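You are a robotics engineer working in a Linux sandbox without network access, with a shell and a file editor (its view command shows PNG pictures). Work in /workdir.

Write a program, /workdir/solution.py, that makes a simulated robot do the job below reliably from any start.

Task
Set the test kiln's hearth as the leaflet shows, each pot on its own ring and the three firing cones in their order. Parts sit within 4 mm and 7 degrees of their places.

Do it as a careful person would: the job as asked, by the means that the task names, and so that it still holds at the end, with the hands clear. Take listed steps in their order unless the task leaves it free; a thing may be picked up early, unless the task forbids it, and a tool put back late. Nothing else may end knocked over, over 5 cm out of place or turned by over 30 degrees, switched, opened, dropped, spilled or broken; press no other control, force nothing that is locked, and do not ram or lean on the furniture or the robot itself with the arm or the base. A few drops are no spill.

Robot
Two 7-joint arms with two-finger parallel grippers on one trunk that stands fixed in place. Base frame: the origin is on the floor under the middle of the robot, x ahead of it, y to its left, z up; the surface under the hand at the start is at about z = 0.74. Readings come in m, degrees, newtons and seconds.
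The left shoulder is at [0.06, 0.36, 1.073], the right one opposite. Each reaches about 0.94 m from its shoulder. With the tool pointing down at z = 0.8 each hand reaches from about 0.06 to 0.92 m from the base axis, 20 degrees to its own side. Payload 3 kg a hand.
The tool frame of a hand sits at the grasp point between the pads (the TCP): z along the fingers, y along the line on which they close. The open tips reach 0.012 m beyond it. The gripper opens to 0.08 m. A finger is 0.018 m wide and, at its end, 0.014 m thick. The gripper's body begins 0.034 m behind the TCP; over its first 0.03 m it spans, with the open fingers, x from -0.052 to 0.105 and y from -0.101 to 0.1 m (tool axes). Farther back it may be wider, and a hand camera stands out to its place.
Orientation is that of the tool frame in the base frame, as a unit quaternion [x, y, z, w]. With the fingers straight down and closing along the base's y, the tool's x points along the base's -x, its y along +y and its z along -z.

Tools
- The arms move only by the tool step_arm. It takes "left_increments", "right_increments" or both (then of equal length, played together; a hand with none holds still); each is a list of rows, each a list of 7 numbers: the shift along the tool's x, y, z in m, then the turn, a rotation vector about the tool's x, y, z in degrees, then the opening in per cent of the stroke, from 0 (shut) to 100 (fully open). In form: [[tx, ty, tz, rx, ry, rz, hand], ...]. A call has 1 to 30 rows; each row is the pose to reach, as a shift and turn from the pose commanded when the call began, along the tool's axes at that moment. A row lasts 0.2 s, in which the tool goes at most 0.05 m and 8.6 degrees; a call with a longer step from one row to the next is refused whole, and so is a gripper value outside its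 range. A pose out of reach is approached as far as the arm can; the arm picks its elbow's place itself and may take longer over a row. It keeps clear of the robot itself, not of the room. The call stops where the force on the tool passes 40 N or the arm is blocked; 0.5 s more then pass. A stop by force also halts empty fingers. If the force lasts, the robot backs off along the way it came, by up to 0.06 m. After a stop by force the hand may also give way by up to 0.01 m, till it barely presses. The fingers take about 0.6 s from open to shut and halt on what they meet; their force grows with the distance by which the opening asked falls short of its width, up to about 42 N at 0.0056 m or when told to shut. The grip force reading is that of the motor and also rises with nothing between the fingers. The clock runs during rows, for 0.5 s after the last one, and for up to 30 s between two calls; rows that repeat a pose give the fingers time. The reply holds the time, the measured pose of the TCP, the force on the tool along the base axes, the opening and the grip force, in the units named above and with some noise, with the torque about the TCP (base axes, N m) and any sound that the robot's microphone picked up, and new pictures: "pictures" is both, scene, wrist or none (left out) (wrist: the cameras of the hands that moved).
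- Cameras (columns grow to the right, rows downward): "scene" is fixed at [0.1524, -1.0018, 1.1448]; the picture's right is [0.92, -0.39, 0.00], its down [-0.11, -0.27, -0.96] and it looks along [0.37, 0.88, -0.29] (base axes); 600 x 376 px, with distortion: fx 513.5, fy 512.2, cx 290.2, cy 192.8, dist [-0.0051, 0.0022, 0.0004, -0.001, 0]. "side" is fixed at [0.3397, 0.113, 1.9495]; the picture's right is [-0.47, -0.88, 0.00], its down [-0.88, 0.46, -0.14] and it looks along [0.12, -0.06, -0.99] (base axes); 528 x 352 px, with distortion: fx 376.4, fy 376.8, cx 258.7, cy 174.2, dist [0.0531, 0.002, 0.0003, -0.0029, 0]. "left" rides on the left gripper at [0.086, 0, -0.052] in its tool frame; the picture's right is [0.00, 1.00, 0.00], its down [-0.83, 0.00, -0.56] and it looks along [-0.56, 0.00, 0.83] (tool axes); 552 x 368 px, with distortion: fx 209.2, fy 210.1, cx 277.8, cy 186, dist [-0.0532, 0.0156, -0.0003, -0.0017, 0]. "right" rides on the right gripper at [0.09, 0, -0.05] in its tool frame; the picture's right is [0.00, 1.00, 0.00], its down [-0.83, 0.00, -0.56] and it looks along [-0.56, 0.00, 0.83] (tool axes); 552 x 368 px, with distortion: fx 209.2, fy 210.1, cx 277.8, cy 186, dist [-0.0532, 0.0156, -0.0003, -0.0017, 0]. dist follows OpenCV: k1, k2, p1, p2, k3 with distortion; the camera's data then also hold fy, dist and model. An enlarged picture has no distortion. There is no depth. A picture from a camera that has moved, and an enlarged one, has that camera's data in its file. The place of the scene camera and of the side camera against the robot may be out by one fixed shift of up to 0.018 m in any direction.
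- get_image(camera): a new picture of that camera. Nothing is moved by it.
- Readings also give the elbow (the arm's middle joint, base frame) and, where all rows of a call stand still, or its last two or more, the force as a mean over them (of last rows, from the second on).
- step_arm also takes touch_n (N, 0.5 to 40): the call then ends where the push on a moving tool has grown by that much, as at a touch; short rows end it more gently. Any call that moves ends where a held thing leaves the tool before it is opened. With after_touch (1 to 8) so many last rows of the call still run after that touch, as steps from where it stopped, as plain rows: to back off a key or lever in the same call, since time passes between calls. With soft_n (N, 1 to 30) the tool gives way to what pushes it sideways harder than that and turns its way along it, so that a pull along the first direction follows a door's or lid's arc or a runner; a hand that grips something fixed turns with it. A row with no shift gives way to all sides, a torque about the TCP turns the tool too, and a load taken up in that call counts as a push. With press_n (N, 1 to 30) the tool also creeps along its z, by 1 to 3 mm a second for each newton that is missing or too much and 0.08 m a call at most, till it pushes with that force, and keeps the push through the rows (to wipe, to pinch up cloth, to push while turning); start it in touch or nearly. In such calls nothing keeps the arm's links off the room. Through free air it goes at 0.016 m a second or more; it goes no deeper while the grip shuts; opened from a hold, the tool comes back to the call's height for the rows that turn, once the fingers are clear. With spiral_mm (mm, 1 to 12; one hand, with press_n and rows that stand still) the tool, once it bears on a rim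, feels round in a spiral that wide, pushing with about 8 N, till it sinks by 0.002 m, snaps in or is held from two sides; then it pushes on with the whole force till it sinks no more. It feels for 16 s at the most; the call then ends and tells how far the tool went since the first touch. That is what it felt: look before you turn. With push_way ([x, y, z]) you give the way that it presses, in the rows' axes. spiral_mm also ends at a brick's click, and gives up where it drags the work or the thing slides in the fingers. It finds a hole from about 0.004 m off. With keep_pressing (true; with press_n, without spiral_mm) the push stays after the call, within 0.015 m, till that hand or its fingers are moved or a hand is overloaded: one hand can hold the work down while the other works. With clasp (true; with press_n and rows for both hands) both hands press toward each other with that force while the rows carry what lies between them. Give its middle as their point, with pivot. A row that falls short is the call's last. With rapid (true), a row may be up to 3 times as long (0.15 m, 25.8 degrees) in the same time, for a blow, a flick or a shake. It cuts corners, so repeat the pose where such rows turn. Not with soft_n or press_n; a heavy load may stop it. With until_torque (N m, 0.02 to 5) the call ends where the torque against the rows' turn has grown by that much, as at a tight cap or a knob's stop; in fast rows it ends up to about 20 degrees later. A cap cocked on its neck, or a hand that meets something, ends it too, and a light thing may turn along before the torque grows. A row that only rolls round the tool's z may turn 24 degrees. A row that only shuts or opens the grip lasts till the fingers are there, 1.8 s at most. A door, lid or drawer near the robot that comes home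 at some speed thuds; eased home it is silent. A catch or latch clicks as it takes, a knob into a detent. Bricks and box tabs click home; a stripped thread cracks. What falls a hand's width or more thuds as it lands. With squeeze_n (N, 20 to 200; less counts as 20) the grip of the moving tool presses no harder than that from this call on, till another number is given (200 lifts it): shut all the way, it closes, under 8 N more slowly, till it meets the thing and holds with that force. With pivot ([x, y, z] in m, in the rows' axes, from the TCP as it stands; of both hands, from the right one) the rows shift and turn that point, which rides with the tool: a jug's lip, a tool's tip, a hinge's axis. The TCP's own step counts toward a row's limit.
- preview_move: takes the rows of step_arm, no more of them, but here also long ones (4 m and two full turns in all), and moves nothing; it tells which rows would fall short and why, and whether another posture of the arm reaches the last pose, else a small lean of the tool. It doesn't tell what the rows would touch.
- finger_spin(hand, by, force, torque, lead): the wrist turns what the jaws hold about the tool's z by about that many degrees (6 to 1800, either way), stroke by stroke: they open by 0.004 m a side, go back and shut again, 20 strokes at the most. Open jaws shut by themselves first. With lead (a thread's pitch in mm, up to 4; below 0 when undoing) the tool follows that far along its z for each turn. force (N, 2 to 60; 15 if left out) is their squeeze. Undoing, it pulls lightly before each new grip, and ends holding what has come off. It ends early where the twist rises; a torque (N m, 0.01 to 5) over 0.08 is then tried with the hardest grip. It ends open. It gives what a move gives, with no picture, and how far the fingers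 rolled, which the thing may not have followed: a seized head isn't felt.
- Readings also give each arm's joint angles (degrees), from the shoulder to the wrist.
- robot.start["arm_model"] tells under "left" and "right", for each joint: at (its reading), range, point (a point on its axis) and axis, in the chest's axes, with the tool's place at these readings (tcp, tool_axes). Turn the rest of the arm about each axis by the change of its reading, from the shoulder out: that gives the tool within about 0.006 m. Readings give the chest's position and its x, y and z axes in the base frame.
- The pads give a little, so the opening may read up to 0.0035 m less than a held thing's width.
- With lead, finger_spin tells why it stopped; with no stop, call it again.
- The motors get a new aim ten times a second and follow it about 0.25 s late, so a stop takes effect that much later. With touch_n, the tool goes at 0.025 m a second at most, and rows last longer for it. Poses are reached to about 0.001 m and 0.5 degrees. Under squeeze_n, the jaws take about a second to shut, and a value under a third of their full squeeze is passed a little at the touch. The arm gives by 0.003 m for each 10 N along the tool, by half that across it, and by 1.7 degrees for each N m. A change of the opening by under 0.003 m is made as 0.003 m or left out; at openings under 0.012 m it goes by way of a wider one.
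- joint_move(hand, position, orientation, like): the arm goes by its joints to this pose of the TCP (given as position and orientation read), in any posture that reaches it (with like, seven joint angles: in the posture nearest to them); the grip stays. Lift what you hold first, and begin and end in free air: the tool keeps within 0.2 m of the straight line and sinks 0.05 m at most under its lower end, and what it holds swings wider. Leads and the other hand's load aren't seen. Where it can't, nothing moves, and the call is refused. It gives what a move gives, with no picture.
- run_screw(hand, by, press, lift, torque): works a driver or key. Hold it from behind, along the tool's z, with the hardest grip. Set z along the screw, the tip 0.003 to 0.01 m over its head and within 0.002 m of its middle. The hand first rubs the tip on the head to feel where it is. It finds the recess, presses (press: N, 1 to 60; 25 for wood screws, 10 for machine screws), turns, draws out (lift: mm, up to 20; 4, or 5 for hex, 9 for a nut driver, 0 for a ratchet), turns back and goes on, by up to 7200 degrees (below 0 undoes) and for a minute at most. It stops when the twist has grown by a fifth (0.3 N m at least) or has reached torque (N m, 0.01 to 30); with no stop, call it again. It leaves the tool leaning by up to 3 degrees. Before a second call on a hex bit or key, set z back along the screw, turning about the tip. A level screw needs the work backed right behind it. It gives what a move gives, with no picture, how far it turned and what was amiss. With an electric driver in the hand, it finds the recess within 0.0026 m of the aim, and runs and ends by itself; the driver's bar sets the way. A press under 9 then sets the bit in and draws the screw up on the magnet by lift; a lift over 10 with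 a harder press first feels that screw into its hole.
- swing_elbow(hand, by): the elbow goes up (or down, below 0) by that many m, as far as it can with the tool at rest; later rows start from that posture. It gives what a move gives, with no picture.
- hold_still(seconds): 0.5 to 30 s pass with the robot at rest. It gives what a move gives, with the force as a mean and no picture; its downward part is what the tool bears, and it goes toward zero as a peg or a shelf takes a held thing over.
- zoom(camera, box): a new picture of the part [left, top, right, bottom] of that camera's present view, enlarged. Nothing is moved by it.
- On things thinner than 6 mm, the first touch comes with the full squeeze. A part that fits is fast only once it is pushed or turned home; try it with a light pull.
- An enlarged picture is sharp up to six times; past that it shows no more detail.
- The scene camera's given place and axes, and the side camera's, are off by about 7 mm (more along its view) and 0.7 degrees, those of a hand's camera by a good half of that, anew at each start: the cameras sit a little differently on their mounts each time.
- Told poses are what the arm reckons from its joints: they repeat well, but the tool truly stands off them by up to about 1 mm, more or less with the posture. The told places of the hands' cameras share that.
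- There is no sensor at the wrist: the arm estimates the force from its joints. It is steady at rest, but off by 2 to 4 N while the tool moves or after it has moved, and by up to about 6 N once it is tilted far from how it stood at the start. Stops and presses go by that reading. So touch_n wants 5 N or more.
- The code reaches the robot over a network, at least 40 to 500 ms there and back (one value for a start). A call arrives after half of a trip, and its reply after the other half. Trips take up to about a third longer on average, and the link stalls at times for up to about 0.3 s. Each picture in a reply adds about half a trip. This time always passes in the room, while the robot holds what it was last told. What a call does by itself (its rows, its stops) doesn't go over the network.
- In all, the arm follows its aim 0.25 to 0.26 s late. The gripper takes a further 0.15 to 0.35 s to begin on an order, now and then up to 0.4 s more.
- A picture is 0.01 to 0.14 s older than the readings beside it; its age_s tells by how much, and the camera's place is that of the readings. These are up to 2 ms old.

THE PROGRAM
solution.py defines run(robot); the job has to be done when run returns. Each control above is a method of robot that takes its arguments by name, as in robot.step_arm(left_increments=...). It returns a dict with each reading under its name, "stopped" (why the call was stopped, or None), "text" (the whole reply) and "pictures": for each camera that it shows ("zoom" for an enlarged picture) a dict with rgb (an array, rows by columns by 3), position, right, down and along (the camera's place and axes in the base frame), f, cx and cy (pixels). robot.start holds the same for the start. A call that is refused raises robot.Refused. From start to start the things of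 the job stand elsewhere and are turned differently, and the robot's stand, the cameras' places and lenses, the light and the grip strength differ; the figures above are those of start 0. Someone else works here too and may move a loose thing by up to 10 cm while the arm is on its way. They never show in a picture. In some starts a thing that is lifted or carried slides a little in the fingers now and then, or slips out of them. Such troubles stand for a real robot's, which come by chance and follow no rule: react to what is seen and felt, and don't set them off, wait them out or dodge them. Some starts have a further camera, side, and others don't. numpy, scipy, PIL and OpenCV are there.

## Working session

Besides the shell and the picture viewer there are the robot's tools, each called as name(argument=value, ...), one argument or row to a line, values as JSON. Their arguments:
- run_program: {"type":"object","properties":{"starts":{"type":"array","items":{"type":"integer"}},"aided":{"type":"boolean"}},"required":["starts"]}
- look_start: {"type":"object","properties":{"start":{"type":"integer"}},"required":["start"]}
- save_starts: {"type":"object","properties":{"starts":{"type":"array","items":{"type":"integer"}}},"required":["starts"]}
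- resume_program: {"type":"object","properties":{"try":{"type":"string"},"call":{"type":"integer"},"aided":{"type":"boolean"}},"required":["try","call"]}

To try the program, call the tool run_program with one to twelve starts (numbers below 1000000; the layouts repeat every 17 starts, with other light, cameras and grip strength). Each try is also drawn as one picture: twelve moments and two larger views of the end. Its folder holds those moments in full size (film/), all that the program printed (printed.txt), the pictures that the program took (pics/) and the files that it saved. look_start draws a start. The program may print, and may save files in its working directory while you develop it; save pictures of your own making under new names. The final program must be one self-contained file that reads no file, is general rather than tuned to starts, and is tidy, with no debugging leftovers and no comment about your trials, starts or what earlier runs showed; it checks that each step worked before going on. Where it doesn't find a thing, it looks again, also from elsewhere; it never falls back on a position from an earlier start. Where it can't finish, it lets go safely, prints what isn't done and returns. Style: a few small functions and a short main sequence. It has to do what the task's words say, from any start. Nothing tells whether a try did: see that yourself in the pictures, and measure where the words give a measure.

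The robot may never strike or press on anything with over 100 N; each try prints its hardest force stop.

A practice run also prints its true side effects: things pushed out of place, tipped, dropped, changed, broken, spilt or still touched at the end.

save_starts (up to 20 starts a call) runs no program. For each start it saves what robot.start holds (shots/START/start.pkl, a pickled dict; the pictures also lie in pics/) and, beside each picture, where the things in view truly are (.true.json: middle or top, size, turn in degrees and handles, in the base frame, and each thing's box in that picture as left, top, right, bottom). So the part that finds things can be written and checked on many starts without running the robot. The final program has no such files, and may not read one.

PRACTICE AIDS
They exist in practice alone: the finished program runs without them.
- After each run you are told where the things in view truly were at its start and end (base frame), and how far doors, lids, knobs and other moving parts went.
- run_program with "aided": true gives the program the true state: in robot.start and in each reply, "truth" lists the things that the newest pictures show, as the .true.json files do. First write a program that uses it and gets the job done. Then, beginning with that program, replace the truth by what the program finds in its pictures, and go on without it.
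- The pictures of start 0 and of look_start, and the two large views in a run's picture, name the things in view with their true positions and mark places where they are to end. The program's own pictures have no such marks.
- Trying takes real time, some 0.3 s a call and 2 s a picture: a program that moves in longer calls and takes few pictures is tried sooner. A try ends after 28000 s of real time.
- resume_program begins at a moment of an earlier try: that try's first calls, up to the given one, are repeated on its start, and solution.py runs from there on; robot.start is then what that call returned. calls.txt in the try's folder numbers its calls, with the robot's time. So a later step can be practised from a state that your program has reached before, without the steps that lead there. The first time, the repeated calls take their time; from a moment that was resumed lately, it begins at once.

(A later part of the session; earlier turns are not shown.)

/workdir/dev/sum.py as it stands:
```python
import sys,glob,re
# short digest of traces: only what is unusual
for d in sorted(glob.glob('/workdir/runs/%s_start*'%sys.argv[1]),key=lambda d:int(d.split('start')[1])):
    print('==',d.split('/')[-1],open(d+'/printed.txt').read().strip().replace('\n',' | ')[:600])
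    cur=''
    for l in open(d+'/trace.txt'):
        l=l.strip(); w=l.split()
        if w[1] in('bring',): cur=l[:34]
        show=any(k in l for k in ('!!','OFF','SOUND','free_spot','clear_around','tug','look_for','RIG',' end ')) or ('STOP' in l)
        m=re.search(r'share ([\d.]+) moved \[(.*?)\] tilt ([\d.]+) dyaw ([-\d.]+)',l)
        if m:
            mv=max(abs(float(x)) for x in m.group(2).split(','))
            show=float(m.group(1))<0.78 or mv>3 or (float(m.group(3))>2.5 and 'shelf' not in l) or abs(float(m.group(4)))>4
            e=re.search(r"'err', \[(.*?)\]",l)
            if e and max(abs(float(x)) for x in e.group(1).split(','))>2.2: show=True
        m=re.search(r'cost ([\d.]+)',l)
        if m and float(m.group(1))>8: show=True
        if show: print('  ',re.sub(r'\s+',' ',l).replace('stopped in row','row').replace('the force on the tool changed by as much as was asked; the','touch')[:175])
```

run_program(
  starts=[108,200,113,204,205,209,210,211,212,213,214,215],
  aided=true,
)

```text
start 108: the program ran to its end; ended at 1097 s after 590 calls; force stops 0; side effects: none; picture: runs/033_start108/film.png
truly, at the start (base frame, m): tall kiln prop middle [0.614, 0.165, 0.793], turned -26.0 degrees; tall kiln prop middle [0.569, 0.102, 0.793], turned 98.0 degrees; tall kiln prop middle [0.767, 0.336, 0.793], turned -85.0 degrees; green bud bottle middle [0.893, -0.408, 0.778], turned -15.0 degrees; black bud bottle middle [0.823, -0.521, 0.778], turned -131.0 degrees; blue bud bottle middle [0.714, -0.28, 0.778], turned 125.0 degrees; three-ring kiln shelf middle [0.895, 0.228, 0.779], turned -90.0 degrees; short kiln prop middle [0.552, 0.188, 0.779], turned 45.0 degrees; short kiln prop middle [0.685, 0.192, 0.779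], turned -8.0 degrees; short kiln prop middle [0.546, -0.024, 0.779], turned 55.0 degrees; white sake cup middle [0.72, -0.402, 0.763], turned -97.0 degrees; red sake cup middle [0.609, -0.175, 0.763], turned -95.0 degrees; yellow sake cup middle [0.596, -0.277, 0.763], turned -64.0 degrees; top kiln shelf middle [0.856, -0.251, 0.779], turned -95.0 degrees; brown salt jar middle [0.719, -0.492, 0.759], turned -156.0 degrees; salt jar lid middle [0.809, -0.399, 0.753], turned -171.0 degrees
truly, at the end (base frame, m): tall kiln prop middle [0.845, 0.079, 0.834], turned -10.0 degrees; tall kiln prop middle [0.846, -0.077, 0.834], turned 158.0 degrees; tall kiln prop middle [0.725, 0.0, 0.833], turned -115.0 degrees; green bud bottle middle [0.743, 0.065, 0.818], turned -92.0 degrees; black bud bottle middle [0.831, 0.0, 0.818], turned -89.0 degrees; blue bud bottle middle [0.741, -0.063, 0.818], turned 0.0 degrees; three-ring kiln shelf middle [0.785, 0.0, 0.872], turned -90.0 degrees; short kiln prop middle [0.844, 0.079, 0.915], turned 58.0 degrees; short kiln prop middle [0.725, 0.001, 0.915], turned -23.0 degrees; short kiln prop middle [0.845, -0.078, 0.915], turned 71.0 degrees; white sake cup middle [0.742, 0.065, 0.899], turned -97.0 degrees; red sake cup middle [0.83, 0.002, 0.899], turned -125.0 degrees; yellow sake cup middle [0.74, -0.063, 0.899], turned 11.0 degrees; top kiln shelf middle [0.785, -0.001, 0.94], turned -90.0 degrees; brown salt jar middle [0.764, 0.052, 0.963], turned -126.0 degrees; salt jar lid middle [0.764, 0.053, 0.988], turned -96.0 degrees
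the cone holder is not where it was

start 200: the program ran to its end; ended at 1263 s after 655 calls; force stops 0; side effects: none; picture: runs/033_start200/film.png
truly, at the start (base frame, m): tall kiln prop middle [0.559, 0.064, 0.793], turned 30.0 degrees; tall kiln prop middle [0.478, 0.357, 0.793], turned 124.0 degrees; tall kiln prop middle [0.635, 0.177, 0.793], turned -89.0 degrees; green bud bottle middle [0.548, -0.403, 0.778], turned -41.0 degrees; black bud bottle middle [0.49, -0.278, 0.778], turned -115.0 degrees; blue bud bottle middle [0.868, -0.279, 0.778], turned -86.0 degrees; three-ring kiln shelf middle [0.776, 0.143, 0.779], turned -81.0 degrees; short kiln prop middle [0.499, 0.255, 0.779], turned -39.0 degrees; short kiln prop middle [0.64, 0.277, 0.779], turned -89.0 degrees; short kiln prop middle [0.518, 0.19, 0.779], turned -42.0 degrees; white sake cup middle [0.573, -0.291, 0.763], turned -166.0 degrees; red sake cup middle [0.473, -0.405, 0.763], turned 70.0 degrees; yellow sake cup middle [0.606, -0.568, 0.763], turned 164.0 degrees; top kiln shelf middle [0.707, -0.364, 0.779], turned -90.0 degrees; brown salt jar middle [0.719, -0.552, 0.759], turned 124.0 degrees; salt jar lid middle [0.497, -0.518, 0.753], turned -93.0 degrees
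truly, at the end (base frame, m): tall kiln prop middle [0.745, -0.177, 0.834], turned 0.0 degrees; tall kiln prop middle [0.625, -0.1, 0.833], turned 78.0 degrees; tall kiln prop middle [0.746, -0.022, 0.834], turned -104.0 degrees; green bud bottle middle [0.642, -0.035, 0.818], turned 1.0 degrees; black bud bottle middle [0.731, -0.099, 0.818], turned -90.0 degrees; blue bud bottle middle [0.641, -0.162, 0.818], turned -90.0 degrees; three-ring kiln shelf middle [0.686, -0.1, 0.872], turned -90.0 degrees; short kiln prop middle [0.745, -0.022, 0.915], turned -69.0 degrees; short kiln prop middle [0.624, -0.099, 0.915], turned -119.0 degrees; short kiln prop middle [0.745, -0.178, 0.915], turned 0.0 degrees; white sake cup middle [0.642, -0.036, 0.899], turned -150.0 degrees; red sake cup middle [0.732, -0.099, 0.899], turned 160.0 degrees; yellow sake cup middle [0.642, -0.163, 0.899], turned -91.0 degrees; top kiln shelf middle [0.686, -0.1, 0.94], turned -90.0 degrees; brown salt jar middle [0.664, -0.049, 0.963], turned 148.0 degrees; salt jar lid middle [0.665, -0.049, 0.988], turned -47.0 degrees
the short prop slipped from the fingers

start 113: the program ran to its end; ended at 1000 s after 525 calls; force stops 0; side effects: none; picture: runs/033_start113/film.png
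truly, at the start (base frame, m): tall kiln prop middle [0.601, 0.0, 0.793], turned -125.0 degrees; tall kiln prop middle [0.531, 0.046, 0.793], turned 16.0 degrees; tall kiln prop middle [0.62, 0.4, 0.793], turned 70.0 degrees; green bud bottle middle [0.882, -0.464, 0.778], turned -96.0 degrees; black bud bottle middle [0.791, -0.544, 0.778], turned 25.0 degrees; blue bud bottle middle [0.89, -0.154, 0.778], turned 71.0 degrees; three-ring kiln shelf middle [0.781, 0.242, 0.779], turned -82.0 degrees; short kiln prop middle [0.578, 0.215, 0.779], turned -76.0 degrees; short kiln prop middle [0.538, 0.137, 0.779], turned -159.0 degrees; short kiln prop middle [0.569, 0.266, 0.779], turned 95.0 degrees; white sake cup middle [0.694, -0.601, 0.763], turned -13.0 degrees; red sake cup middle [0.558, -0.252, 0.763], turned 20.0 degrees; yellow sake cup middle [0.556, -0.355, 0.763], turned -123.0 degrees; top kiln shelf middle [0.704, -0.287, 0.779], turned -99.0 degrees; brown salt jar middle [0.857, -0.324, 0.759], turned 55.0 degrees; salt jar lid middle [0.64, -0.458, 0.753], turned 173.0 degrees
truly, at the end (base frame, m): tall kiln prop middle [0.795, -0.128, 0.834], turned -171.0 degrees; tall kiln prop middle [0.795, 0.027, 0.834], turned 16.0 degrees; tall kiln prop middle [0.674, -0.051, 0.833], turned 40.0 degrees; green bud bottle middle [0.691, 0.014, 0.818], turned -91.0 degrees; black bud bottle middle [0.78, -0.05, 0.818], turned 91.0 degrees; blue bud bottle middle [0.691, -0.115, 0.818], turned 91.0 degrees; three-ring kiln shelf middle [0.736, -0.051, 0.872], turned -90.0 degrees; short kiln prop middle [0.795, 0.028, 0.915], turned -106.0 degrees; short kiln prop middle [0.795, -0.128, 0.915], turned 171.0 degrees; short kiln prop middle [0.675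, -0.05, 0.915], turned 79.0 degrees; white sake cup middle [0.691, 0.015, 0.899], turned 3.0 degrees; red sake cup middle [0.781, -0.049, 0.899], turned 35.0 degrees; yellow sake cup middle [0.69, -0.114, 0.899], turned -18.0 degrees; top kiln shelf middle [0.735, -0.051, 0.94], turned -90.0 degrees; brown salt jar middle [0.714, 0.002, 0.963], turned 85.0 degrees; salt jar lid middle [0.714, 0.002, 0.988], turned -97.0 degrees

start 204: the program ran to its end; ended at 1026 s after 565 calls; force stops 0; side effects: none; picture: runs/033_start204/film.png
truly, at the start (base frame, m): tall kiln prop middle [0.464, 0.43, 0.793], turned 45.0 degrees; tall kiln prop middle [0.464, 0.054, 0.793], turned -161.0 degrees; tall kiln prop middle [0.713, 0.093, 0.793], turned -66.0 degrees; green bud bottle middle [0.748, -0.073, 0.778], turned 137.0 degrees; black bud bottle middle [0.384, -0.342, 0.778], turned 93.0 degrees; blue bud bottle middle [0.475, -0.197, 0.778], turned 37.0 degrees; three-ring kiln shelf middle [0.577, 0.235, 0.779], turned -87.0 degrees; short kiln prop middle [0.799, 0.042, 0.779], turned -106.0 degrees; short kiln prop middle [0.442, 0.294, 0.779], turned 46.0 degrees; short kiln prop middle [0.41, 0.216, 0.779], turned -105.0 degrees; white sake cup middle [0.565, -0.507, 0.763], turned 172.0 degrees; red sake cup middle [0.457, -0.301, 0.763], turned 154.0 degrees; yellow sake cup middle [0.383, -0.22, 0.763], turned 3.0 degrees; top kiln shelf middle [0.62, -0.265, 0.779], turned -90.0 degrees; brown salt jar middle [0.484, -0.407, 0.759], turned 88.0 degrees; salt jar lid middle [0.651, -0.493, 0.753], turned 178.0 degrees
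truly, at the end (base frame, m): tall kiln prop middle [0.525, 0.0, 0.833], turned -15.0 degrees; tall kiln prop middle [0.645, -0.079, 0.833], turned -176.0 degrees; tall kiln prop middle [0.645, 0.077, 0.834], turned -81.0 degrees; green bud bottle middle [0.542, 0.063, 0.818], turned 0.0 degrees; black bud bottle middle [0.633, -0.002, 0.818], turned 179.0 degrees; blue bud bottle middle [0.54, -0.064, 0.818], turned 90.0 degrees; three-ring kiln shelf middle [0.585, 0.0, 0.872], turned -90.0 degrees; short kiln prop middle [0.644, -0.078, 0.915], turned -15.0 degrees; short kiln prop middle [0.525, 0.0, 0.915], turned -57.0 degrees; short kiln prop middle [0.645, 0.077, 0.915], turned -120.0 degrees; white sake cup middle [0.542, 0.064, 0.899], turned -173.0 degrees; red sake cup middle [0.631, -0.001, 0.899], turned -130.0 degrees; yellow sake cup middle [0.541, -0.065, 0.899], turned 63.0 degrees; top kiln shelf middle [0.585, 0.0, 0.94], turned -90.0 degrees; brown salt jar middle [0.563, 0.05, 0.963], turned 132.0 degrees; salt jar lid middle [0.563, 0.049, 0.988], turned -122.0 degrees

start 205: the program ran to its end; ended at 752 s after 361 calls; force stops 0; side effects: none; picture: runs/033_start205/film.png
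truly, at the start (base frame, m): tall kiln prop middle [0.457, 0.108, 0.793], turned -40.0 degrees; tall kiln prop middle [0.38, 0.465, 0.793], turned 152.0 degrees; tall kiln prop middle [0.54, 0.239, 0.793], turned -58.0 degrees; green bud bottle middle [0.5, -0.213, 0.778], turned -69.0 degrees; black bud bottle middle [0.373, -0.152, 0.778], turned 109.0 degrees; blue bud bottle middle [0.75, -0.006, 0.778], turned 158.0 degrees; three-ring kiln shelf middle [0.672, 0.347, 0.779], turned -84.0 degrees; short kiln prop middle [0.455, 0.285, 0.779], turned 7.0 degrees; short kiln prop middle [0.568, 0.185, 0.779], turned -26.0 degrees; short kiln prop middle [0.4, 0.19, 0.779], turned -18.0 degrees; white sake cup middle [0.387, -0.327, 0.763], turned 47.0 degrees; red sake cup middle [0.447, -0.429, 0.763], turned -137.0 degrees; yellow sake cup middle [0.472, -0.133, 0.763], turned 68.0 degrees; top kiln shelf middle [0.632, -0.236, 0.779], turned -91.0 degrees; brown salt jar middle [0.619, -0.436, 0.759], turned -10.0 degrees; salt jar lid middle [0.688, -0.339, 0.753], turned 59.0 degrees
truly, at the end (base frame, m): tall kiln prop middle [0.646, -0.028, 0.833], turned -55.0 degrees; tall kiln prop middle [0.525, 0.05, 0.833], turned 107.0 degrees; tall kiln prop middle [0.645, 0.128, 0.833], turned -58.0 degrees; green bud bottle middle [0.541, 0.115, 0.818], turned -89.0 degrees; black bud bottle middle [0.631, 0.049, 0.818], turned 179.0 degrees; blue bud bottle middle [0.542, -0.014, 0.818], turned -92.0 degrees; three-ring kiln shelf middle [0.585, 0.05, 0.872], turned -90.0 degrees; short kiln prop middle [0.525, 0.05, 0.915], turned -8.0 degrees; short kiln prop middle [0.645, -0.028, 0.915], turned -10.0 degrees; short kiln prop middle [0.645, 0.128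, 0.915], turned -3.0 degrees; white sake cup middle [0.542, 0.115, 0.899], turned 47.0 degrees; red sake cup middle [0.631, 0.05, 0.899], turned -107.0 degrees; yellow sake cup middle [0.52, -0.101, 0.763], turned 83.0 degrees; top kiln shelf middle [0.632, -0.236, 0.779], turned -91.0 degrees; brown salt jar middle [0.614, -0.492, 0.759], turned -22.0 degrees; salt jar lid middle [0.688, -0.339, 0.753], turned 59.0 degrees
the yellow cup slipped from the fingers
Stopped because no way was found to take the yellow cup to its place. Not set: yellow cup, top shelf, cone holder, jar, lid, pink cone, yellow cone, green cone

start 209: the program ran to its end; ended at 820 s after 510 calls; force stops 0; side effects: none; picture: runs/033_start209/film.png
truly, at the start (base frame, m): tall kiln prop middle [0.558, 0.189, 0.793], turned -163.0 degrees; tall kiln prop middle [0.405, 0.079, 0.793], turned -47.0 degrees; tall kiln prop middle [0.54, 0.113, 0.793], turned -19.0 degrees; green bud bottle middle [0.823, -0.228, 0.778], turned 79.0 degrees; black bud bottle middle [0.501, -0.415, 0.778], turned -96.0 degrees; blue bud bottle middle [0.405, 0.0, 0.778], turned -165.0 degrees; three-ring kiln shelf middle [0.717, 0.176, 0.779], turned -104.0 degrees; short kiln prop middle [0.537, 0.353, 0.779], turned 87.0 degrees; short kiln prop middle [0.48, -0.012, 0.779], turned -133.0 degrees; short kiln prop middle [0.466, 0.086, 0.779], turned 100.0 degrees; white sake cup middle [0.462, -0.232, 0.763], turned -37.0 degrees; red sake cup middle [0.545, -0.214, 0.763], turned -178.0 degrees; yellow sake cup middle [0.542, -0.302, 0.763], turned 9.0 degrees; top kiln shelf middle [0.677, -0.3, 0.779], turned -89.0 degrees; brown salt jar middle [0.67, -0.477, 0.759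], turned -176.0 degrees; salt jar lid middle [0.463, -0.514, 0.753], turned -71.0 degrees
truly, at the end (base frame, m): tall kiln prop middle [0.575, -0.051, 0.833], turned 168.0 degrees; tall kiln prop middle [0.694, -0.127, 0.833], turned -108.0 degrees; tall kiln prop middle [0.695, 0.027, 0.833], turned -34.0 degrees; green bud bottle middle [0.591, 0.013, 0.818], turned 91.0 degrees; black bud bottle middle [0.68, -0.05, 0.818], turned -89.0 degrees; blue bud bottle middle [0.59, -0.114, 0.818], turned -90.0 degrees; three-ring kiln shelf middle [0.634, -0.05, 0.872], turned -90.0 degrees; short kiln prop middle [0.575, -0.05, 0.915], turned 42.0 degrees; short kiln prop middle [0.694, -0.128, 0.915], turned -103.0 degrees; short kiln prop middle [0.695, 0.028, 0.915], turned 99.0 degrees; white sake cup middle [0.592, 0.015, 0.899], turned -37.0 degrees; red sake cup middle [0.681, -0.05, 0.899], turned -163.0 degrees; yellow sake cup middle [0.592, -0.112, 0.899], turned 39.0 degrees; top kiln shelf middle [0.635, -0.05, 0.94], turned -90.0 degrees; brown salt jar middle [0.613, 0.0, 0.963], turned -101.0 degrees; salt jar lid middle [0.614, 0.0, 0.988], turned -26.0 degrees

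start 210: the program ran to its end; ended at 1187 s after 675 calls; force stops 0; side effects: none; picture: runs/033_start210/film.png
truly, at the start (base frame, m): tall kiln prop middle [0.614, 0.165, 0.793], turned -26.0 degrees; tall kiln prop middle [0.569, 0.103, 0.793], turned 98.0 degrees; tall kiln prop middle [0.767, 0.336, 0.793], turned -85.0 degrees; green bud bottle middle [0.893, -0.407, 0.778], turned -15.0 degrees; black bud bottle middle [0.824, -0.521, 0.778], turned -131.0 degrees; blue bud bottle middle [0.714, -0.28, 0.778], turned 125.0 degrees; three-ring kiln shelf middle [0.895, 0.228, 0.779], turned -90.0 degrees; short kiln prop middle [0.552, 0.188, 0.779], turned 45.0 degrees; short kiln prop middle [0.685, 0.192, 0.779], turned -8.0 degrees; short kiln prop middle [0.546, -0.024, 0.779], turned 55.0 degrees; white sake cup middle [0.72, -0.401, 0.763], turned -97.0 degrees; red sake cup middle [0.609, -0.175, 0.763], turned -95.0 degrees; yellow sake cup middle [0.596, -0.277, 0.763], turned -64.0 degrees; top kiln shelf middle [0.856, -0.251, 0.779], turned -95.0 degrees; brown salt jar middle [0.719, -0.492, 0.759], turned -156.0 degrees; salt jar lid middle [0.809, -0.399, 0.753], turned -171.0 degrees
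truly, at the end (base frame, m): tall kiln prop middle [0.845, 0.078, 0.833], turned 64.0 degrees; tall kiln prop middle [0.844, -0.078, 0.833], turned 113.0 degrees; tall kiln prop middle [0.725, 0.0, 0.833], turned -115.0 degrees; green bud bottle middle [0.741, 0.064, 0.818], turned -92.0 degrees; black bud bottle middle [0.83, -0.001, 0.818], turned -90.0 degrees; blue bud bottle middle [0.74, -0.063, 0.818], turned 0.0 degrees; three-ring kiln shelf middle [0.785, -0.001, 0.872], turned -90.0 degrees; short kiln prop middle [0.844, 0.078, 0.915], turned 59.0 degrees; short kiln prop middle [0.725, 0.0, 0.915], turned -24.0 degrees; short kiln prop middle [0.845, -0.079, 0.915], turned 71.0 degrees; white sake cup middle [0.741, 0.065, 0.899], turned -97.0 degrees; red sake cup middle [0.831, 0.0, 0.899], turned -36.0 degrees; yellow sake cup middle [0.741, -0.064, 0.899], turned 11.0 degrees; top kiln shelf middle [0.785, -0.001, 0.94], turned -90.0 degrees; brown salt jar middle [0.764, 0.053, 0.963], turned -126.0 degrees; salt jar lid middle [0.764, 0.052, 0.988], turned -81.0 degrees

start 211: the program ran to its end; ended at 919 s after 565 calls; force stops 0; side effects: none; picture: runs/033_start211/film.png
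truly, at the start (base frame, m): tall kiln prop middle [0.606, 0.113, 0.793], turned -6.0 degrees; tall kiln prop middle [0.554, 0.421, 0.793], turned 174.0 degrees; tall kiln prop middle [0.596, 0.245, 0.793], turned 87.0 degrees; green bud bottle middle [0.65, -0.25, 0.778], turned 20.0 degrees; black bud bottle middle [0.685, -0.342, 0.778], turned -13.0 degrees; blue bud bottle middle [0.61, -0.07, 0.778], turned 11.0 degrees; three-ring kiln shelf middle [0.832, 0.292, 0.779], turned -84.0 degrees; short kiln prop middle [0.673, 0.3, 0.779], turned 129.0 degrees; short kiln prop middle [0.642, 0.185, 0.779], turned -56.0 degrees; short kiln prop middle [0.78, 0.45, 0.779], turned -143.0 degrees; white sake cup middle [0.62, -0.172, 0.763], turned -163.0 degrees; red sake cup middle [0.577, -0.289, 0.763], turned -31.0 degrees; yellow sake cup middle [0.54, -0.208, 0.763], turned 8.0 degrees; top kiln shelf middle [0.792, -0.192, 0.779], turned -89.0 degrees; brown salt jar middle [0.726, -0.448, 0.759], turned 110.0 degrees; salt jar lid middle [0.842, -0.389, 0.753], turned 119.0 degrees
truly, at the end (base frame, m): tall kiln prop middle [0.795, -0.028, 0.833], turned -21.0 degrees; tall kiln prop middle [0.675, 0.049, 0.833], turned 143.0 degrees; tall kiln prop middle [0.796, 0.128, 0.834], turned 86.0 degrees; green bud bottle middle [0.691, 0.114, 0.818], turned 0.0 degrees; black bud bottle middle [0.78, 0.049, 0.818], turned 1.0 degrees; blue bud bottle middle [0.691, -0.014, 0.818], turned 0.0 degrees; three-ring kiln shelf middle [0.735, 0.05, 0.872], turned -90.0 degrees; short kiln prop middle [0.796, 0.128, 0.915], turned 131.0 degrees; short kiln prop middle [0.796, -0.029, 0.915], turned -55.0 degrees; short kiln prop middle [0.675, 0.05, 0.915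], turned -173.0 degrees; white sake cup middle [0.692, 0.113, 0.899], turned 167.0 degrees; red sake cup middle [0.782, 0.05, 0.899], turned -32.0 degrees; yellow sake cup middle [0.69, -0.014, 0.899], turned 98.0 degrees; top kiln shelf middle [0.735, 0.05, 0.94], turned -90.0 degrees; brown salt jar middle [0.713, 0.101, 0.963], turned 140.0 degrees; salt jar lid middle [0.713, 0.101, 0.988], turned 134.0 degrees
the right arm would fall short

start 212: the program ran to its end; ended at 832 s after 507 calls; force stops 0; side effects: none; picture: runs/033_start212/film.png
truly, at the start (base frame, m): tall kiln prop middle [0.622, 0.17, 0.793], turned -132.0 degrees; tall kiln prop middle [0.585, 0.324, 0.793], turned 174.0 degrees; tall kiln prop middle [0.644, 0.34, 0.793], turned -113.0 degrees; green bud bottle middle [0.568, -0.174, 0.778], turned 109.0 degrees; black bud bottle middle [0.69, -0.534, 0.778], turned 179.0 degrees; blue bud bottle middle [0.502, -0.032, 0.778], turned -176.0 degrees; three-ring kiln shelf middle [0.827, 0.247, 0.779], turned -108.0 degrees; short kiln prop middle [0.611, 0.239, 0.779], turned 139.0 degrees; short kiln prop middle [0.606, -0.028, 0.779], turned 158.0 degrees; short kiln prop middle [0.523, 0.187, 0.779], turned 123.0 degrees; white sake cup middle [0.838, -0.532, 0.763], turned -111.0 degrees; red sake cup middle [0.577, -0.316, 0.763], turned 44.0 degrees; yellow sake cup middle [0.556, -0.442, 0.763], turned -81.0 degrees; top kiln shelf middle [0.812, -0.22, 0.779], turned -88.0 degrees; brown salt jar middle [0.667, -0.403, 0.759], turned -16.0 degrees; salt jar lid middle [0.855, -0.439, 0.753], turned -11.0 degrees
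truly, at the end (base frame, m): tall kiln prop middle [0.795, -0.079, 0.834], turned -162.0 degrees; tall kiln prop middle [0.796, 0.078, 0.833], turned 130.0 degrees; tall kiln prop middle [0.675, 0.0, 0.834], turned -143.0 degrees; green bud bottle middle [0.691, 0.064, 0.818], turned 90.0 degrees; black bud bottle middle [0.781, -0.001, 0.818], turned -179.0 degrees; blue bud bottle middle [0.69, -0.064, 0.818], turned -91.0 degrees; three-ring kiln shelf middle [0.735, 0.0, 0.872], turned -90.0 degrees; short kiln prop middle [0.674, 0.0, 0.915], turned 124.0 degrees; short kiln prop middle [0.795, -0.078, 0.915], turned -142.0 degrees; short kiln prop middle [0.795, 0.078, 0.915], turned 93.0 degrees; white sake cup middle [0.69, 0.064, 0.899], turned -141.0 degrees; red sake cup middle [0.781, 0.001, 0.899], turned 60.0 degrees; yellow sake cup middle [0.69, -0.063, 0.899], turned 40.0 degrees; top kiln shelf middle [0.735, -0.001, 0.94], turned -90.0 degrees; brown salt jar middle [0.714, 0.051, 0.963], turned 11.0 degrees; salt jar lid middle [0.714, 0.051, 0.988], turned 34.0 degrees
the jar is not where it was

start 213: the program ran to its end; ended at 936 s after 506 calls; force stops 1, the hardest at 86 N; side effects: none; picture: runs/033_start213/film.png
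truly, at the start (base frame, m): tall kiln prop middle [0.762, 0.086, 0.793], turned -127.0 degrees; tall kiln prop middle [0.497, 0.144, 0.793], turned -128.0 degrees; tall kiln prop middle [0.468, 0.215, 0.793], turned 175.0 degrees; green bud bottle middle [0.668, -0.428, 0.778], turned -104.0 degrees; black bud bottle middle [0.526, -0.41, 0.778], turned -116.0 degrees; blue bud bottle middle [0.432, -0.389, 0.778], turned 40.0 degrees; three-ring kiln shelf middle [0.712, 0.27, 0.779], turned -72.0 degrees; short kiln prop middle [0.511, 0.304, 0.779], turned 169.0 degrees; short kiln prop middle [0.516, 0.032, 0.779], turned 7.0 degrees; short kiln prop middle [0.421, 0.347, 0.779], turned -51.0 degrees; white sake cup middle [0.507, -0.531, 0.763], turned 167.0 degrees; red sake cup middle [0.516, -0.186, 0.763], turned 24.0 degrees; yellow sake cup middle [0.512, -0.3, 0.763], turned 30.0 degrees; top kiln shelf middle [0.673, -0.258, 0.779], turned -93.0 degrees; brown salt jar middle [0.762, -0.454, 0.759], turned -71.0 degrees; salt jar lid middle [0.839, -0.097, 0.753], turned 116.0 degrees
truly, at the end (base frame, m): tall kiln prop middle [0.695, -0.079, 0.833], turned -142.0 degrees; tall kiln prop middle [0.695, 0.078, 0.834], turned -97.0 degrees; tall kiln prop middle [0.575, 0.0, 0.833], turned 160.0 degrees; green bud bottle middle [0.591, 0.063, 0.818], turned -90.0 degrees; black bud bottle middle [0.681, 0.0, 0.818], turned -89.0 degrees; blue bud bottle middle [0.59, -0.064, 0.818], turned -90.0 degrees; three-ring kiln shelf middle [0.636, 0.0, 0.872], turned -90.0 degrees; short kiln prop middle [0.695, 0.078, 0.915], turned 154.0 degrees; short kiln prop middle [0.695, -0.077, 0.915], turned 68.0 degrees; short kiln prop middle [0.574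, 0.0, 0.915], turned -83.0 degrees; white sake cup middle [0.591, 0.064, 0.899], turned -178.0 degrees; red sake cup middle [0.681, 0.0, 0.899], turned -6.0 degrees; yellow sake cup middle [0.591, -0.064, 0.899], turned 120.0 degrees; top kiln shelf middle [0.636, 0.0, 0.94], turned -90.0 degrees; brown salt jar middle [0.613, 0.051, 0.963], turned -11.0 degrees; salt jar lid middle [0.613, 0.051, 0.988], turned 115.0 degrees
the right arm was stopped in row 17 (right hand): the force on the tool passed its limit at 86 N (the readings are from after the stop); the commanded pose is now the measured one

start 214: the program ran to its end; ended at 1024 s after 522 calls; force stops 0; side effects: none; picture: runs/033_start214/film.png
truly, at the start (base frame, m): tall kiln prop middle [0.458, -0.003, 0.793], turned -165.0 degrees; tall kiln prop middle [0.426, 0.344, 0.793], turned 141.0 degrees; tall kiln prop middle [0.518, 0.379, 0.793], turned 79.0 degrees; green bud bottle middle [0.487, -0.244, 0.778], turned -109.0 degrees; black bud bottle middle [0.407, -0.309, 0.778], turned -172.0 degrees; blue bud bottle middle [0.499, -0.178, 0.778], turned -3.0 degrees; three-ring kiln shelf middle [0.664, 0.278, 0.779], turned -100.0 degrees; short kiln prop middle [0.402, 0.169, 0.779], turned -56.0 degrees; short kiln prop middle [0.392, 0.44, 0.779], turned -13.0 degrees; short kiln prop middle [0.603, 0.445, 0.779], turned 98.0 degrees; white sake cup middle [0.456, -0.371, 0.763], turned 176.0 degrees; red sake cup middle [0.403, -0.132, 0.763], turned -79.0 degrees; yellow sake cup middle [0.46, -0.471, 0.763], turned -147.0 degrees; top kiln shelf middle [0.629, -0.17, 0.779], turned -87.0 degrees; brown salt jar middle [0.534, -0.336, 0.759], turned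 -173.0 degrees; salt jar lid middle [0.635, -0.435, 0.753], turned 80.0 degrees
truly, at the end (base frame, m): tall kiln prop middle [0.645, -0.028, 0.833], turned 180.0 degrees; tall kiln prop middle [0.645, 0.127, 0.833], turned 111.0 degrees; tall kiln prop middle [0.525, 0.049, 0.833], turned 49.0 degrees; green bud bottle middle [0.541, 0.114, 0.818], turned 180.0 degrees; black bud bottle middle [0.632, 0.051, 0.818], turned -179.0 degrees; blue bud bottle middle [0.541, -0.014, 0.818], turned 90.0 degrees; three-ring kiln shelf middle [0.585, 0.05, 0.872], turned -90.0 degrees; short kiln prop middle [0.645, -0.029, 0.915], turned -56.0 degrees; short kiln prop middle [0.645, 0.128, 0.915], turned -44.0 degrees; short kiln prop middle [0.524, 0.05, 0.915], turned 52.0 degrees; white sake cup middle [0.541, 0.113, 0.899], turned 177.0 degrees; red sake cup middle [0.631, 0.05, 0.899], turned -95.0 degrees; yellow sake cup middle [0.54, -0.013, 0.899], turned -42.0 degrees; top kiln shelf middle [0.585, 0.05, 0.94], turned -90.0 degrees; brown salt jar middle [0.563, 0.101, 0.963], turned -127.0 degrees; salt jar lid middle [0.563, 0.101, 0.988], turned 126.0 degrees
the red cup is not where it was

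start 215: the program ran to its end; ended at 866 s after 524 calls; force stops 0; side effects: none; picture: runs/033_start215/film.png
truly, at the start (base frame, m): tall kiln prop middle [0.601, 0.0, 0.793], turned -125.0 degrees; tall kiln prop middle [0.531, 0.046, 0.793], turned 16.0 degrees; tall kiln prop middle [0.62, 0.4, 0.793], turned 70.0 degrees; green bud bottle middle [0.883, -0.464, 0.778], turned -96.0 degrees; black bud bottle middle [0.792, -0.544, 0.778], turned 25.0 degrees; blue bud bottle middle [0.89, -0.154, 0.778], turned 71.0 degrees; three-ring kiln shelf middle [0.781, 0.242, 0.779], turned -82.0 degrees; short kiln prop middle [0.578, 0.215, 0.779], turned -76.0 degrees; short kiln prop middle [0.538, 0.137, 0.779], turned -159.0 degrees; short kiln prop middle [0.569, 0.266, 0.779], turned 95.0 degrees; white sake cup middle [0.694, -0.601, 0.763], turned -13.0 degrees; red sake cup middle [0.558, -0.252, 0.763], turned 20.0 degrees; yellow sake cup middle [0.556, -0.355, 0.763], turned -123.0 degrees; top kiln shelf middle [0.704, -0.287, 0.779], turned -99.0 degrees; brown salt jar middle [0.857, -0.324, 0.759], turned 55.0 degrees; salt jar lid middle [0.64, -0.458, 0.753], turned 173.0 degrees
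truly, at the end (base frame, m): tall kiln prop middle [0.796, -0.128, 0.833], turned -170.0 degrees; tall kiln prop middle [0.795, 0.029, 0.833], turned 17.0 degrees; tall kiln prop middle [0.675, -0.051, 0.833], turned 40.0 degrees; green bud bottle middle [0.69, 0.015, 0.818], turned -91.0 degrees; black bud bottle middle [0.781, -0.049, 0.818], turned 91.0 degrees; blue bud bottle middle [0.691, -0.115, 0.818], turned 91.0 degrees; three-ring kiln shelf middle [0.735, -0.05, 0.872], turned -90.0 degrees; short kiln prop middle [0.795, 0.029, 0.915], turned -106.0 degrees; short kiln prop middle [0.796, -0.128, 0.915], turned 171.0 degrees; short kiln prop middle [0.676, -0.05, 0.915], turned 80.0 degrees; white sake cup middle [0.692, 0.015, 0.899], turned 2.0 degrees; red sake cup middle [0.782, -0.049, 0.899], turned 35.0 degrees; yellow sake cup middle [0.691, -0.113, 0.899], turned -33.0 degrees; top kiln shelf middle [0.735, -0.05, 0.94], turned -90.0 degrees; brown salt jar middle [0.714, 0.001, 0.963], turned 85.0 degrees; salt jar lid middle [0.714, 0.001, 0.988], turned -127.0 degrees
```

```bash
cd /workdir; python3 dev/sum.py 033 | grep -v "STOP row.*touch" | cut -c1-170
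```

```text
== 033_start108 the cone holder is not where it was
   47 free_spots red cup
   47 !! NoWay no way was found to take the red cup to its place
   47 tug cone holder [0.656 0.071 0.749]
   52 fit cone holder share 0.27 moved [-6.8, 1.9, 0.0] tilt 0.0 dyaw 2.8 z 0.7400
   52 !! Lost the cone holder is not where it was
   52 look_for cone holder
   63 -> look_for cone holder middle [0.611 0.098 0.749] tilt 0
   66 tug cone holder [0.611 0.098 0.749]
   66 -> tug False
   66 clear_around cone holder
   66 free_spots tall prop
   66 -> free_spots [0.558 0.263 0.74 ] tilt 0
   84 free_spots cone holder
   84 -> free_spots [0.585 0.083 0.74 ] tilt 0
   85 take right cost 10.2 tips 9 pick [-12. 2. 82.] place -90.0
   101 free_spots lid
   101 -> free_spots [ 0.645 -0.417 0.74 ] tilt 0
   179 preview: right hand would fall short: row 7, 8, 9 (row 7: joint 7 at its end (1 is at the shoulder); short by 0.058 m and 42.0 degrees; another posture of the arm 
   180 preview: right hand would fall short: row 6, 7, 8 (row 6: joint 7 at its end (1 is at the shoulder); short by 0.07 m and 51.0 degrees; another posture of the arm r
   181 take right cost 9.6 tips 62 pick [-30. -20. 123.] place 165.0
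   233 fit blue bottle held share 0.99 moved [-0.3, -0.5, 0.0] tilt 2.8 dyaw -0.8 z 0.7941 ('err', [-0.8, 1.4, 0.1], 1, 0)
   247 free_spots red cup
   247 !! NoWay no way was found to take the red cup to its place
   247 free_spots cone holder
   247 -> free_spots [ 0.585 -0.518 0.74 ] tilt 0
   269 take_shelf left cost 8.1 hold [-11.7, 89.4, 4.0] [ 0.31 -0.95 -0. ]
   358 take left cost 9.2 tips 34 pick [ 12. -21. -150.] place 180.0
   419 fit short prop share 1.00 moved [0.7, 2.9, 0.0] tilt 0.0 dyaw 0.0 z 0.8760 ('err', [1.6, 2.5, -0.6], 0, '')
   442 fit top shelf held share 0.94 moved [1.1, 3.3, 0.3] tilt 4.0 dyaw 0.1 z 0.9800 ('err', [-0.1, 2.0, -0.0], 4, 0)
   455 fit top shelf held share 0.89 moved [0.2, 0.4, 0.5] tilt 0.0 dyaw -0.1 z 0.9365 ('err', [0.2, 2.6, 0.5], 0, 0)
   537 take right cost 8.5 tips 27 pick [-11. -21. -29.] place 90.0
   590 end elbow y 0.4662 hearth [0.78501556 0.00114341 0.74000338] cpu 145 real 1049
== 033_start113 
   47 free_spots cone holder
   47 -> free_spots [ 0.58 -0.53 0.74] tilt 0
   48 take right cost 12.3 tips 9 pick [ -8. -9. 141.] place -90.0
   65 free_spots lid
   65 -> free_spots [ 0.58 -0.43 0.74] tilt 0
   259 preview: left hand would fall short: row 5, 6, 7 (row 5: joint 7 at its end (1 is at the shoulder); short by 0.035 m and 56.0 degrees; another posture of the arm r
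   426 fit jar held share 0.85 moved [-1.1, -2.4, 1.1] tilt 0.4 dyaw -0.1 z 0.9598 ('err', [-2.0, -3.0, 0.8], 0, '')
   521 fit lid share 0.75 moved [0.4, 0.9, 0.0] tilt 0.0 dyaw 0.0 z 0.9750 ('err', [-0.4, -0.4, 0.0], 0, '')
   525 end elbow y 0.496 hearth [ 0.73455675 -0.05069758 0.74001226] cpu 60 real 905
== 033_start200 the short prop slipped from the fingers
   47 free_spots jar
   47 -> free_spots [ 0.774 -0.597 0.74 ] tilt 0
   64 fit jar share 0.97 moved [0.3, -4.7, 0.0] tilt 0.0 dyaw 0.0 z 0.7400 ('err', [-0.8, -0.2, 0.0], 0, '')
   249 STOP row 7 (right hand): the held thing left the tool; the commanded pose is now the [0.616, 0.0286, 0.9545] [0.7, 0.9, 1.5] 0.0
   249 SOUND {'heard': 'thud'}
   249 look_for short prop
   260 -> look_for short prop middle [0.54 0.026 0.755] tilt 90 err [-0.6, 0.8, 0.0] tilt 90
   263 free_spots short prop
   263 -> free_spots [0.519 0.128 0.755] tilt 88
   269 fit short prop share 0.83 moved [0.0, -0.3, 0.0] tilt 90.0 dyaw 0.0 z 0.7550 ('err', [-0.6, 0.5, 0.0], 90, '')
   279 look_for short prop
   292 -> look_for short prop middle [0.488 0.105 0.755] tilt 90 err [0.3, 0.8, 0.0] tilt 90
   295 free_spots short prop
   295 -> free_spots [0.509 0.123 0.74 ] tilt 0
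   300 fit short prop share 1.00 moved [-0.3, -0.2, 0.0] tilt 90.0 dyaw -0.1 z 0.7550 ('err', [-0.1, 0.7, 0.0], 90, '')
   311 look_for short prop
   323 -> look_for short prop middle [0.509 0.124 0.779] tilt 0 err [-0.0, 0.7, 0.3] tilt 0
   461 fit top shelf held share 0.92 moved [-0.6, 3.5, 1.2] tilt 3.5 dyaw 0.1 z 0.9825 ('err', [-0.2, 0.8, -0.5], 4, 0)
   489 fit cone holder held share 0.99 moved [-0.8, 1.1, -4.0] tilt 0.6 dyaw 0.2 z 0.9544
   513 fit jar share 0.96 moved [6.8, -1.0, 0.0] tilt 0.0 dyaw 0.0 z 0.9440 ('err', [-0.9, 0.7, 0.0], 0, '')
   545 fit lid held share 1.00 moved [0.1, 4.3, 1.9] tilt 3.3 dyaw -0.0 z 0.9956 ('err', [-0.8, 0.9, -0.5], 3, '')
   574 take right cost 8.8 tips 27 pick [-22. -23. -43.] place 90.0
   594 fit yellow cone share 1.00 moved [-0.7, -4.5, 0.0] tilt 0.0 dyaw 0.1 z 0.9490
   651 fit lid share 0.75 moved [0.9, 1.1, 0.0] tilt 0.0 dyaw 0.0 z 0.9750 ('err', [-0.1, 1.7, 0.0], 0, '')
   655 end elbow y 0.476 hearth [ 0.6852088 -0.09926583 0.74001477] cpu 112 real 1099
== 033_start204 
   47 free_spots short prop
   47 -> free_spots [0.423 0.298 0.74 ] tilt 0
   126 fit black bottle share 0.99 moved [0.6, 1.5, 0.0] tilt 0.0 dyaw 2.5 z 0.7400 ('err', [-1.8, 2.4, 0.0], 0, 1)
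   133 fit black bottle held share 0.88 moved [-1.9, 2.5, 2.8] tilt 2.6 dyaw -1.1 z 0.7965 ('err', [-1.1, 0.8, 2.5], 1, 0)
   142 preview: right hand would fall short: row 3, 4, 5, 6 (row 3: joint 7 at its end (1 is at the shoulder); short by 0.04 m and 49.0 degrees; another posture of the ar
   294 fit red cup held share 0.91 moved [-0.5, 0.2, 2.6] tilt 0.2 dyaw -0.0 z 0.8943 ('err', [-0.6, 0.7, 2.3], 1, '')
   334 fit yellow cup held share 0.94 moved [-0.9, 0.3, 2.8] tilt 0.2 dyaw -0.0 z 0.8928 ('err', [-0.2, 1.0, 2.8], 0, '')
   417 fit jar share 1.00 moved [6.3, -0.6, 0.0] tilt 0.0 dyaw 0.0 z 0.9440 ('err', [-0.9, 0.5, 0.0], 0, '')
   454 fit lid share 0.86 moved [0.3, 2.0, 0.0] tilt 0.0 dyaw 0.0 z 0.9750 ('err', [-0.4, 3.5, 0.0], 0, '')
   490 fit pink cone share 1.00 moved [2.3, 3.2, 0.0] tilt 0.0 dyaw -2.1 z 0.9490
   561 fit lid share 0.96 moved [1.6, -1.0, 0.0] tilt 0.0 dyaw 0.0 z 0.9750 ('err', [1.2, 2.5, 0.0], 0, '')
   563 fit yellow cone share 1.00 moved [1.7, -1.4, 0.0] tilt 0.0 dyaw 5.2 z 0.9490
   565 end elbow y 0.432 hearth [5.84649389e-01 4.84493868e-05 7.40011018e-01] cpu 57 real 939
== 033_start205 the yellow cup slipped from the fingers | Stopped because no way was found to take the yellow cup to its place. Not set: yellow cup, top shelf, cone holde
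   47 free_spots short prop
   47 -> free_spots [0.505 0.328 0.74 ] tilt 0
   64 free_spots jar
   64 -> free_spots [ 0.614 -0.492 0.74 ] tilt 0
   82 free_spots lid
   82 !! NoWay no way was found to take the lid to its place
   207 free_spots lid
   207 !! NoWay no way was found to take the lid to its place
   347 STOP row 6 (right hand): the held thing left the tool; the commanded pose is now the [0.4733, -0.1337, 0.881] [1.8, -1.1, 0.7] 0.0178
   347 look_for yellow cup
   358 -> look_for yellow cup middle [ 0.521 -0.102 0.765] tilt 90 err [0.9, -1.0, 1.9] tilt 88
   361 free_spots yellow cup
   361 !! NoWay no way was found to take the yellow cup to its place
   361 tug yellow cup [ 0.521 -0.102 0.765]
   361 -> tug False
   361 clear_around yellow cup
   361 !! NoWay no way was found to take the yellow cup to its place
   361 end elbow y 0.512 hearth [0.58532332 0.04917431 0.74001289] cpu 53 real 673
== 033_start209 
   48 free_spots jar
   48 -> free_spots [ 0.604 -0.47 0.74 ] tilt 0
   174 fit blue bottle held share 1.00 moved [1.4, -2.1, 0.9] tilt 2.8 dyaw 0.1 z 0.7956 ('err', [-0.3, -0.6, 0.5], 0, 0)
   208 fit three-ring shelf held share 0.98 moved [-2.3, 5.2, -1.2] tilt 4.8 dyaw 1.6 z 0.9117 ('err', [0.5, -1.0, -0.4], 5, 0)
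   330 fit yellow cup held share 0.79 moved [-0.3, -1.0, 1.6] tilt 1.5 dyaw -0.3 z 0.8916 ('err', [-0.5, -2.5, 1.6], 0, '')
   456 fit pink cone share 1.00 moved [0.3, -0.4, 0.0] tilt 0.0 dyaw 4.3 z 0.9490
   510 end elbow y 0.4588 hearth [ 0.63520333 -0.05100811 0.74000727] cpu 56 real 763
== 033_start210 
   48 free_spots red cup
   48 -> free_spots [ 0.627 -0.397 0.74 ] tilt 0
   66 tug cone holder [0.656 0.07 0.749]
   73 OFF right [0.9, 5.0, 0.0] 0.5 at [0.656 0.05 0.77 ] stretch 0.643 [22.0, 56.5, 16.5, 79.3, -18.5, 46.5, -60.9]
   74 OFF right [-0.9, -5.2, -7.2] 0.5 at [0.657 0.055 0.8 ] stretch 0.641 [21.2, 53.4, 17.1, 81.2, -18.1, 48.1, -61.2]
   74 look_for cone holder
   85 -> look_for cone holder middle [0.655 0.05 0.749] tilt 0
   85 -> tug True
   88 free_spots cone holder
   88 -> free_spots [0.625 0.263 0.74 ] tilt 0
   89 preview: left hand would fall short: row 3, 4, 5, 6 (row 3: joint 7 at its end (1 is at the shoulder); short by 0.028 m and 39.0 degrees; another posture of the arm
   89 tug cone holder [0.655 0.05 0.749]
   89 -> tug False
   89 clear_around cone holder
   89 free_spots tall prop
   89 -> free_spots [0.578 0.243 0.74 ] tilt 0
   107 tug cone holder [0.655 0.05 0.749]
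   107 -> tug False
   107 clear_around cone holder
   107 free_spots tall prop
   107 -> free_spots [0.638 0.263 0.74 ] tilt 0
   126 tug cone holder [0.655 0.05 0.749]
   126 -> tug False
   126 clear_around cone holder
   126 free_spots short prop
   126 -> free_spots [ 0.558 -0.157 0.74 ] tilt 0
   145 tug cone holder [0.655 0.05 0.749]
   145 -> tug False
   145 clear_around cone holder
   145 free_spots short prop
   145 -> free_spots [0.718 0.243 0.74 ] tilt 0
   146 preview: left hand would fall short: row 3, 4, 5, 6 (row 3: joint 7 at its end (1 is at the shoulder); short by 0.013 m and 21.0 degrees; another posture of the ar
   147 preview: left hand would fall short: row 3, 4, 5, 6 (row 3: joint 7 at its end (1 is at the shoulder); short by 0.012 m and 23.0 degrees; another posture of the ar
   166 tug cone holder [0.655 0.05 0.749]
   166 -> tug False
   166 clear_around cone holder
   166 !! NoWay no way was found to take the cone holder to its place
   166 free_spots lid
   166 -> free_spots [ 0.725 -0.578 0.74 ] tilt 0
   294 fit blue bottle held share 0.96 moved [0.3, -1.5, 0.8] tilt 2.9 dyaw 0.0 z 0.7944 ('err', [0.1, 1.3, 0.4], 1, 0)
   308 free_spots short prop
   308 -> free_spots [0.658 0.243 0.74 ] tilt 0
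   327 free_spots cone holder
   327 -> free_spots [0.605 0.083 0.74 ] tilt 0
   328 take left cost 14.5 tips 10 pick [ 0. -0. -11.] place 180.0
   354 take_shelf left cost 8.2 hold [-11.7, 89.4, 4.0] [ 0.31 -0.95 -0. ]
   675 end elbow y 0.475 hearth [7.84888859e-01 4.52296281e-04 7.40013240e-01] cpu 89 real 1035
== 033_start211 the right arm would fall short
   48 free_spots short prop
   48 -> free_spots [0.65 0.31 0.74] tilt 0
   65 free_spots short prop
   65 -> free_spots [0.71 0.47 0.74] tilt 0
   84 free_spots lid
   84 -> free_spots [ 0.838 -0.43 0.74 ] tilt 0
   326 preview: right hand would fall short: row 5, 6 (row 5: joint 7 at its end (1 is at the shoulder); short by 0.017 m and 44.0 degrees; another posture of the arm rea
   485 fit lid held share 0.95 moved [-0.6, 0.6, 1.8] tilt 5.1 dyaw -0.1 z 0.9981 ('err', [-0.5, -0.6, 2.0], 0, '')
   562 fit pink cone share 1.00 moved [-0.0, -0.3, 0.0] tilt 0.0 dyaw -4.1 z 0.9490
   565 end elbow y 0.512 hearth [0.73456286 0.05007583 0.74001377] cpu 60 real 837
== 033_start212 the jar is not where it was
   170 take_shelf left cost 10.1 hold [-1.3, 88.8, 4.0] [ 0.44 -0.9 -0. ]
   344 fit top shelf held share 0.91 moved [0.7, -5.2, -0.2] tilt 4.0 dyaw -0.4 z 0.9796 ('err', [-0.3, 0.5, 0.5], 4, 0)
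   362 take left cost 8.9 tips 9 pick [-16. -4. -76.] place -90.0
   384 fit jar share 0.17 moved [-3.0, 2.3, 0.0] tilt 0.0 dyaw 0.0 z 0.7400 ('err', [67.0, 24.0, 0.0], 0, '')
   384 !! Lost the jar is not where it was
   384 look_for jar
   394 -> look_for jar middle [ 0.597 -0.425 0.759] tilt 0 err [-0.3, -0.2, 0.0] tilt 0
   408 fit jar held share 0.74 moved [-0.4, 0.8, 0.7] tilt 1.2 dyaw -0.0 z 0.9610 ('err', [-0.4, -0.7, 1.0], 1, '')
   507 end elbow y 0.498 hearth [7.34789387e-01 3.51759816e-06 7.40002809e-01] cpu 59 real 803
== 033_start213 the right arm was stopped in row 17 (right hand): the force on the tool passed its limit at 86 N (the readings are from after the stop); the commanded pos
   48 free_spots lid
   48 -> free_spots [ 0.843 -0.202 0.74 ] tilt 0
   417 STOP row 17 (right hand): the force on the tool passed its limit at 86 N (the readin [0.8485, -0.1998, 0.9315] [-7.2, 0.5, 1.6] 0.0347
   417 !! Blocked the right arm was row 17 (right hand): the force on the tool passed its limit at 86 N (the readings are from after the stop); the commanded pose is now 
   418 OFF right [2.9, -2.3, 7.2] 0.8 at [ 0.45 -0.42 1.08] stretch 0.374 [-4.7, -26.6, -3.9, 143.0, -2.1, 64.3, -7.2]
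   506 end elbow y 0.485 hearth [ 0.63478539 -0.00147422 0.74000633] cpu 57 real 847
== 033_start214 the red cup is not where it was
   47 free_spots cone holder
   47 -> free_spots [0.492 0.25 0.74 ] tilt 0
   283 fit red cup share 0.07 moved [-3.5, -0.5, 0.0] tilt 0.0 dyaw 0.0 z 0.7400 ('err', [-68.4, -7.0, 0.0], 0, '')
   283 !! Lost the red cup is not where it was
   283 look_for red cup
   294 -> look_for red cup middle [ 0.468 -0.125 0.763] tilt 0 err [-0.1, 0.2, 0.0] tilt 0
   380 fit top shelf held share 0.96 moved [-0.8, -7.4, 0.1] tilt 3.5 dyaw -1.9 z 0.9825 ('err', [0.3, 1.0, -0.5], 4, 0)
   522 end elbow y 0.492 hearth [0.58528255 0.05051228 0.74001416] cpu 59 real 904
== 033_start215 
   48 free_spots cone holder
   48 -> free_spots [0.76 0.51 0.74] tilt 0
   49 take left cost 19.7 tips 10 pick [ 19. -15. -129.] place 0.0
   65 free_spots lid
   65 -> free_spots [ 0.6 -0.45 0.74] tilt 0
   259 preview: left hand would fall short: row 5, 6, 7 (row 5: joint 7 at its end (1 is at the shoulder); short by 0.035 m and 56.0 degrees; another posture of the arm r
   473 take right cost 8.7 tips 27 pick [-11. -21. -27.] place 90.0
   496 take right cost 8.3 tips 27 pick [-15. -29. -27.] place 90.0
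   520 fit lid share 0.71 moved [0.3, 1.4, 0.0] tilt 0.0 dyaw 0.0 z 0.9750 ('err', [0.5, 0.6, 0.0], 0, '')
   524 end elbow y 0.481 hearth [ 0.73516208 -0.04972848 0.74000564] cpu 60 real 819
```

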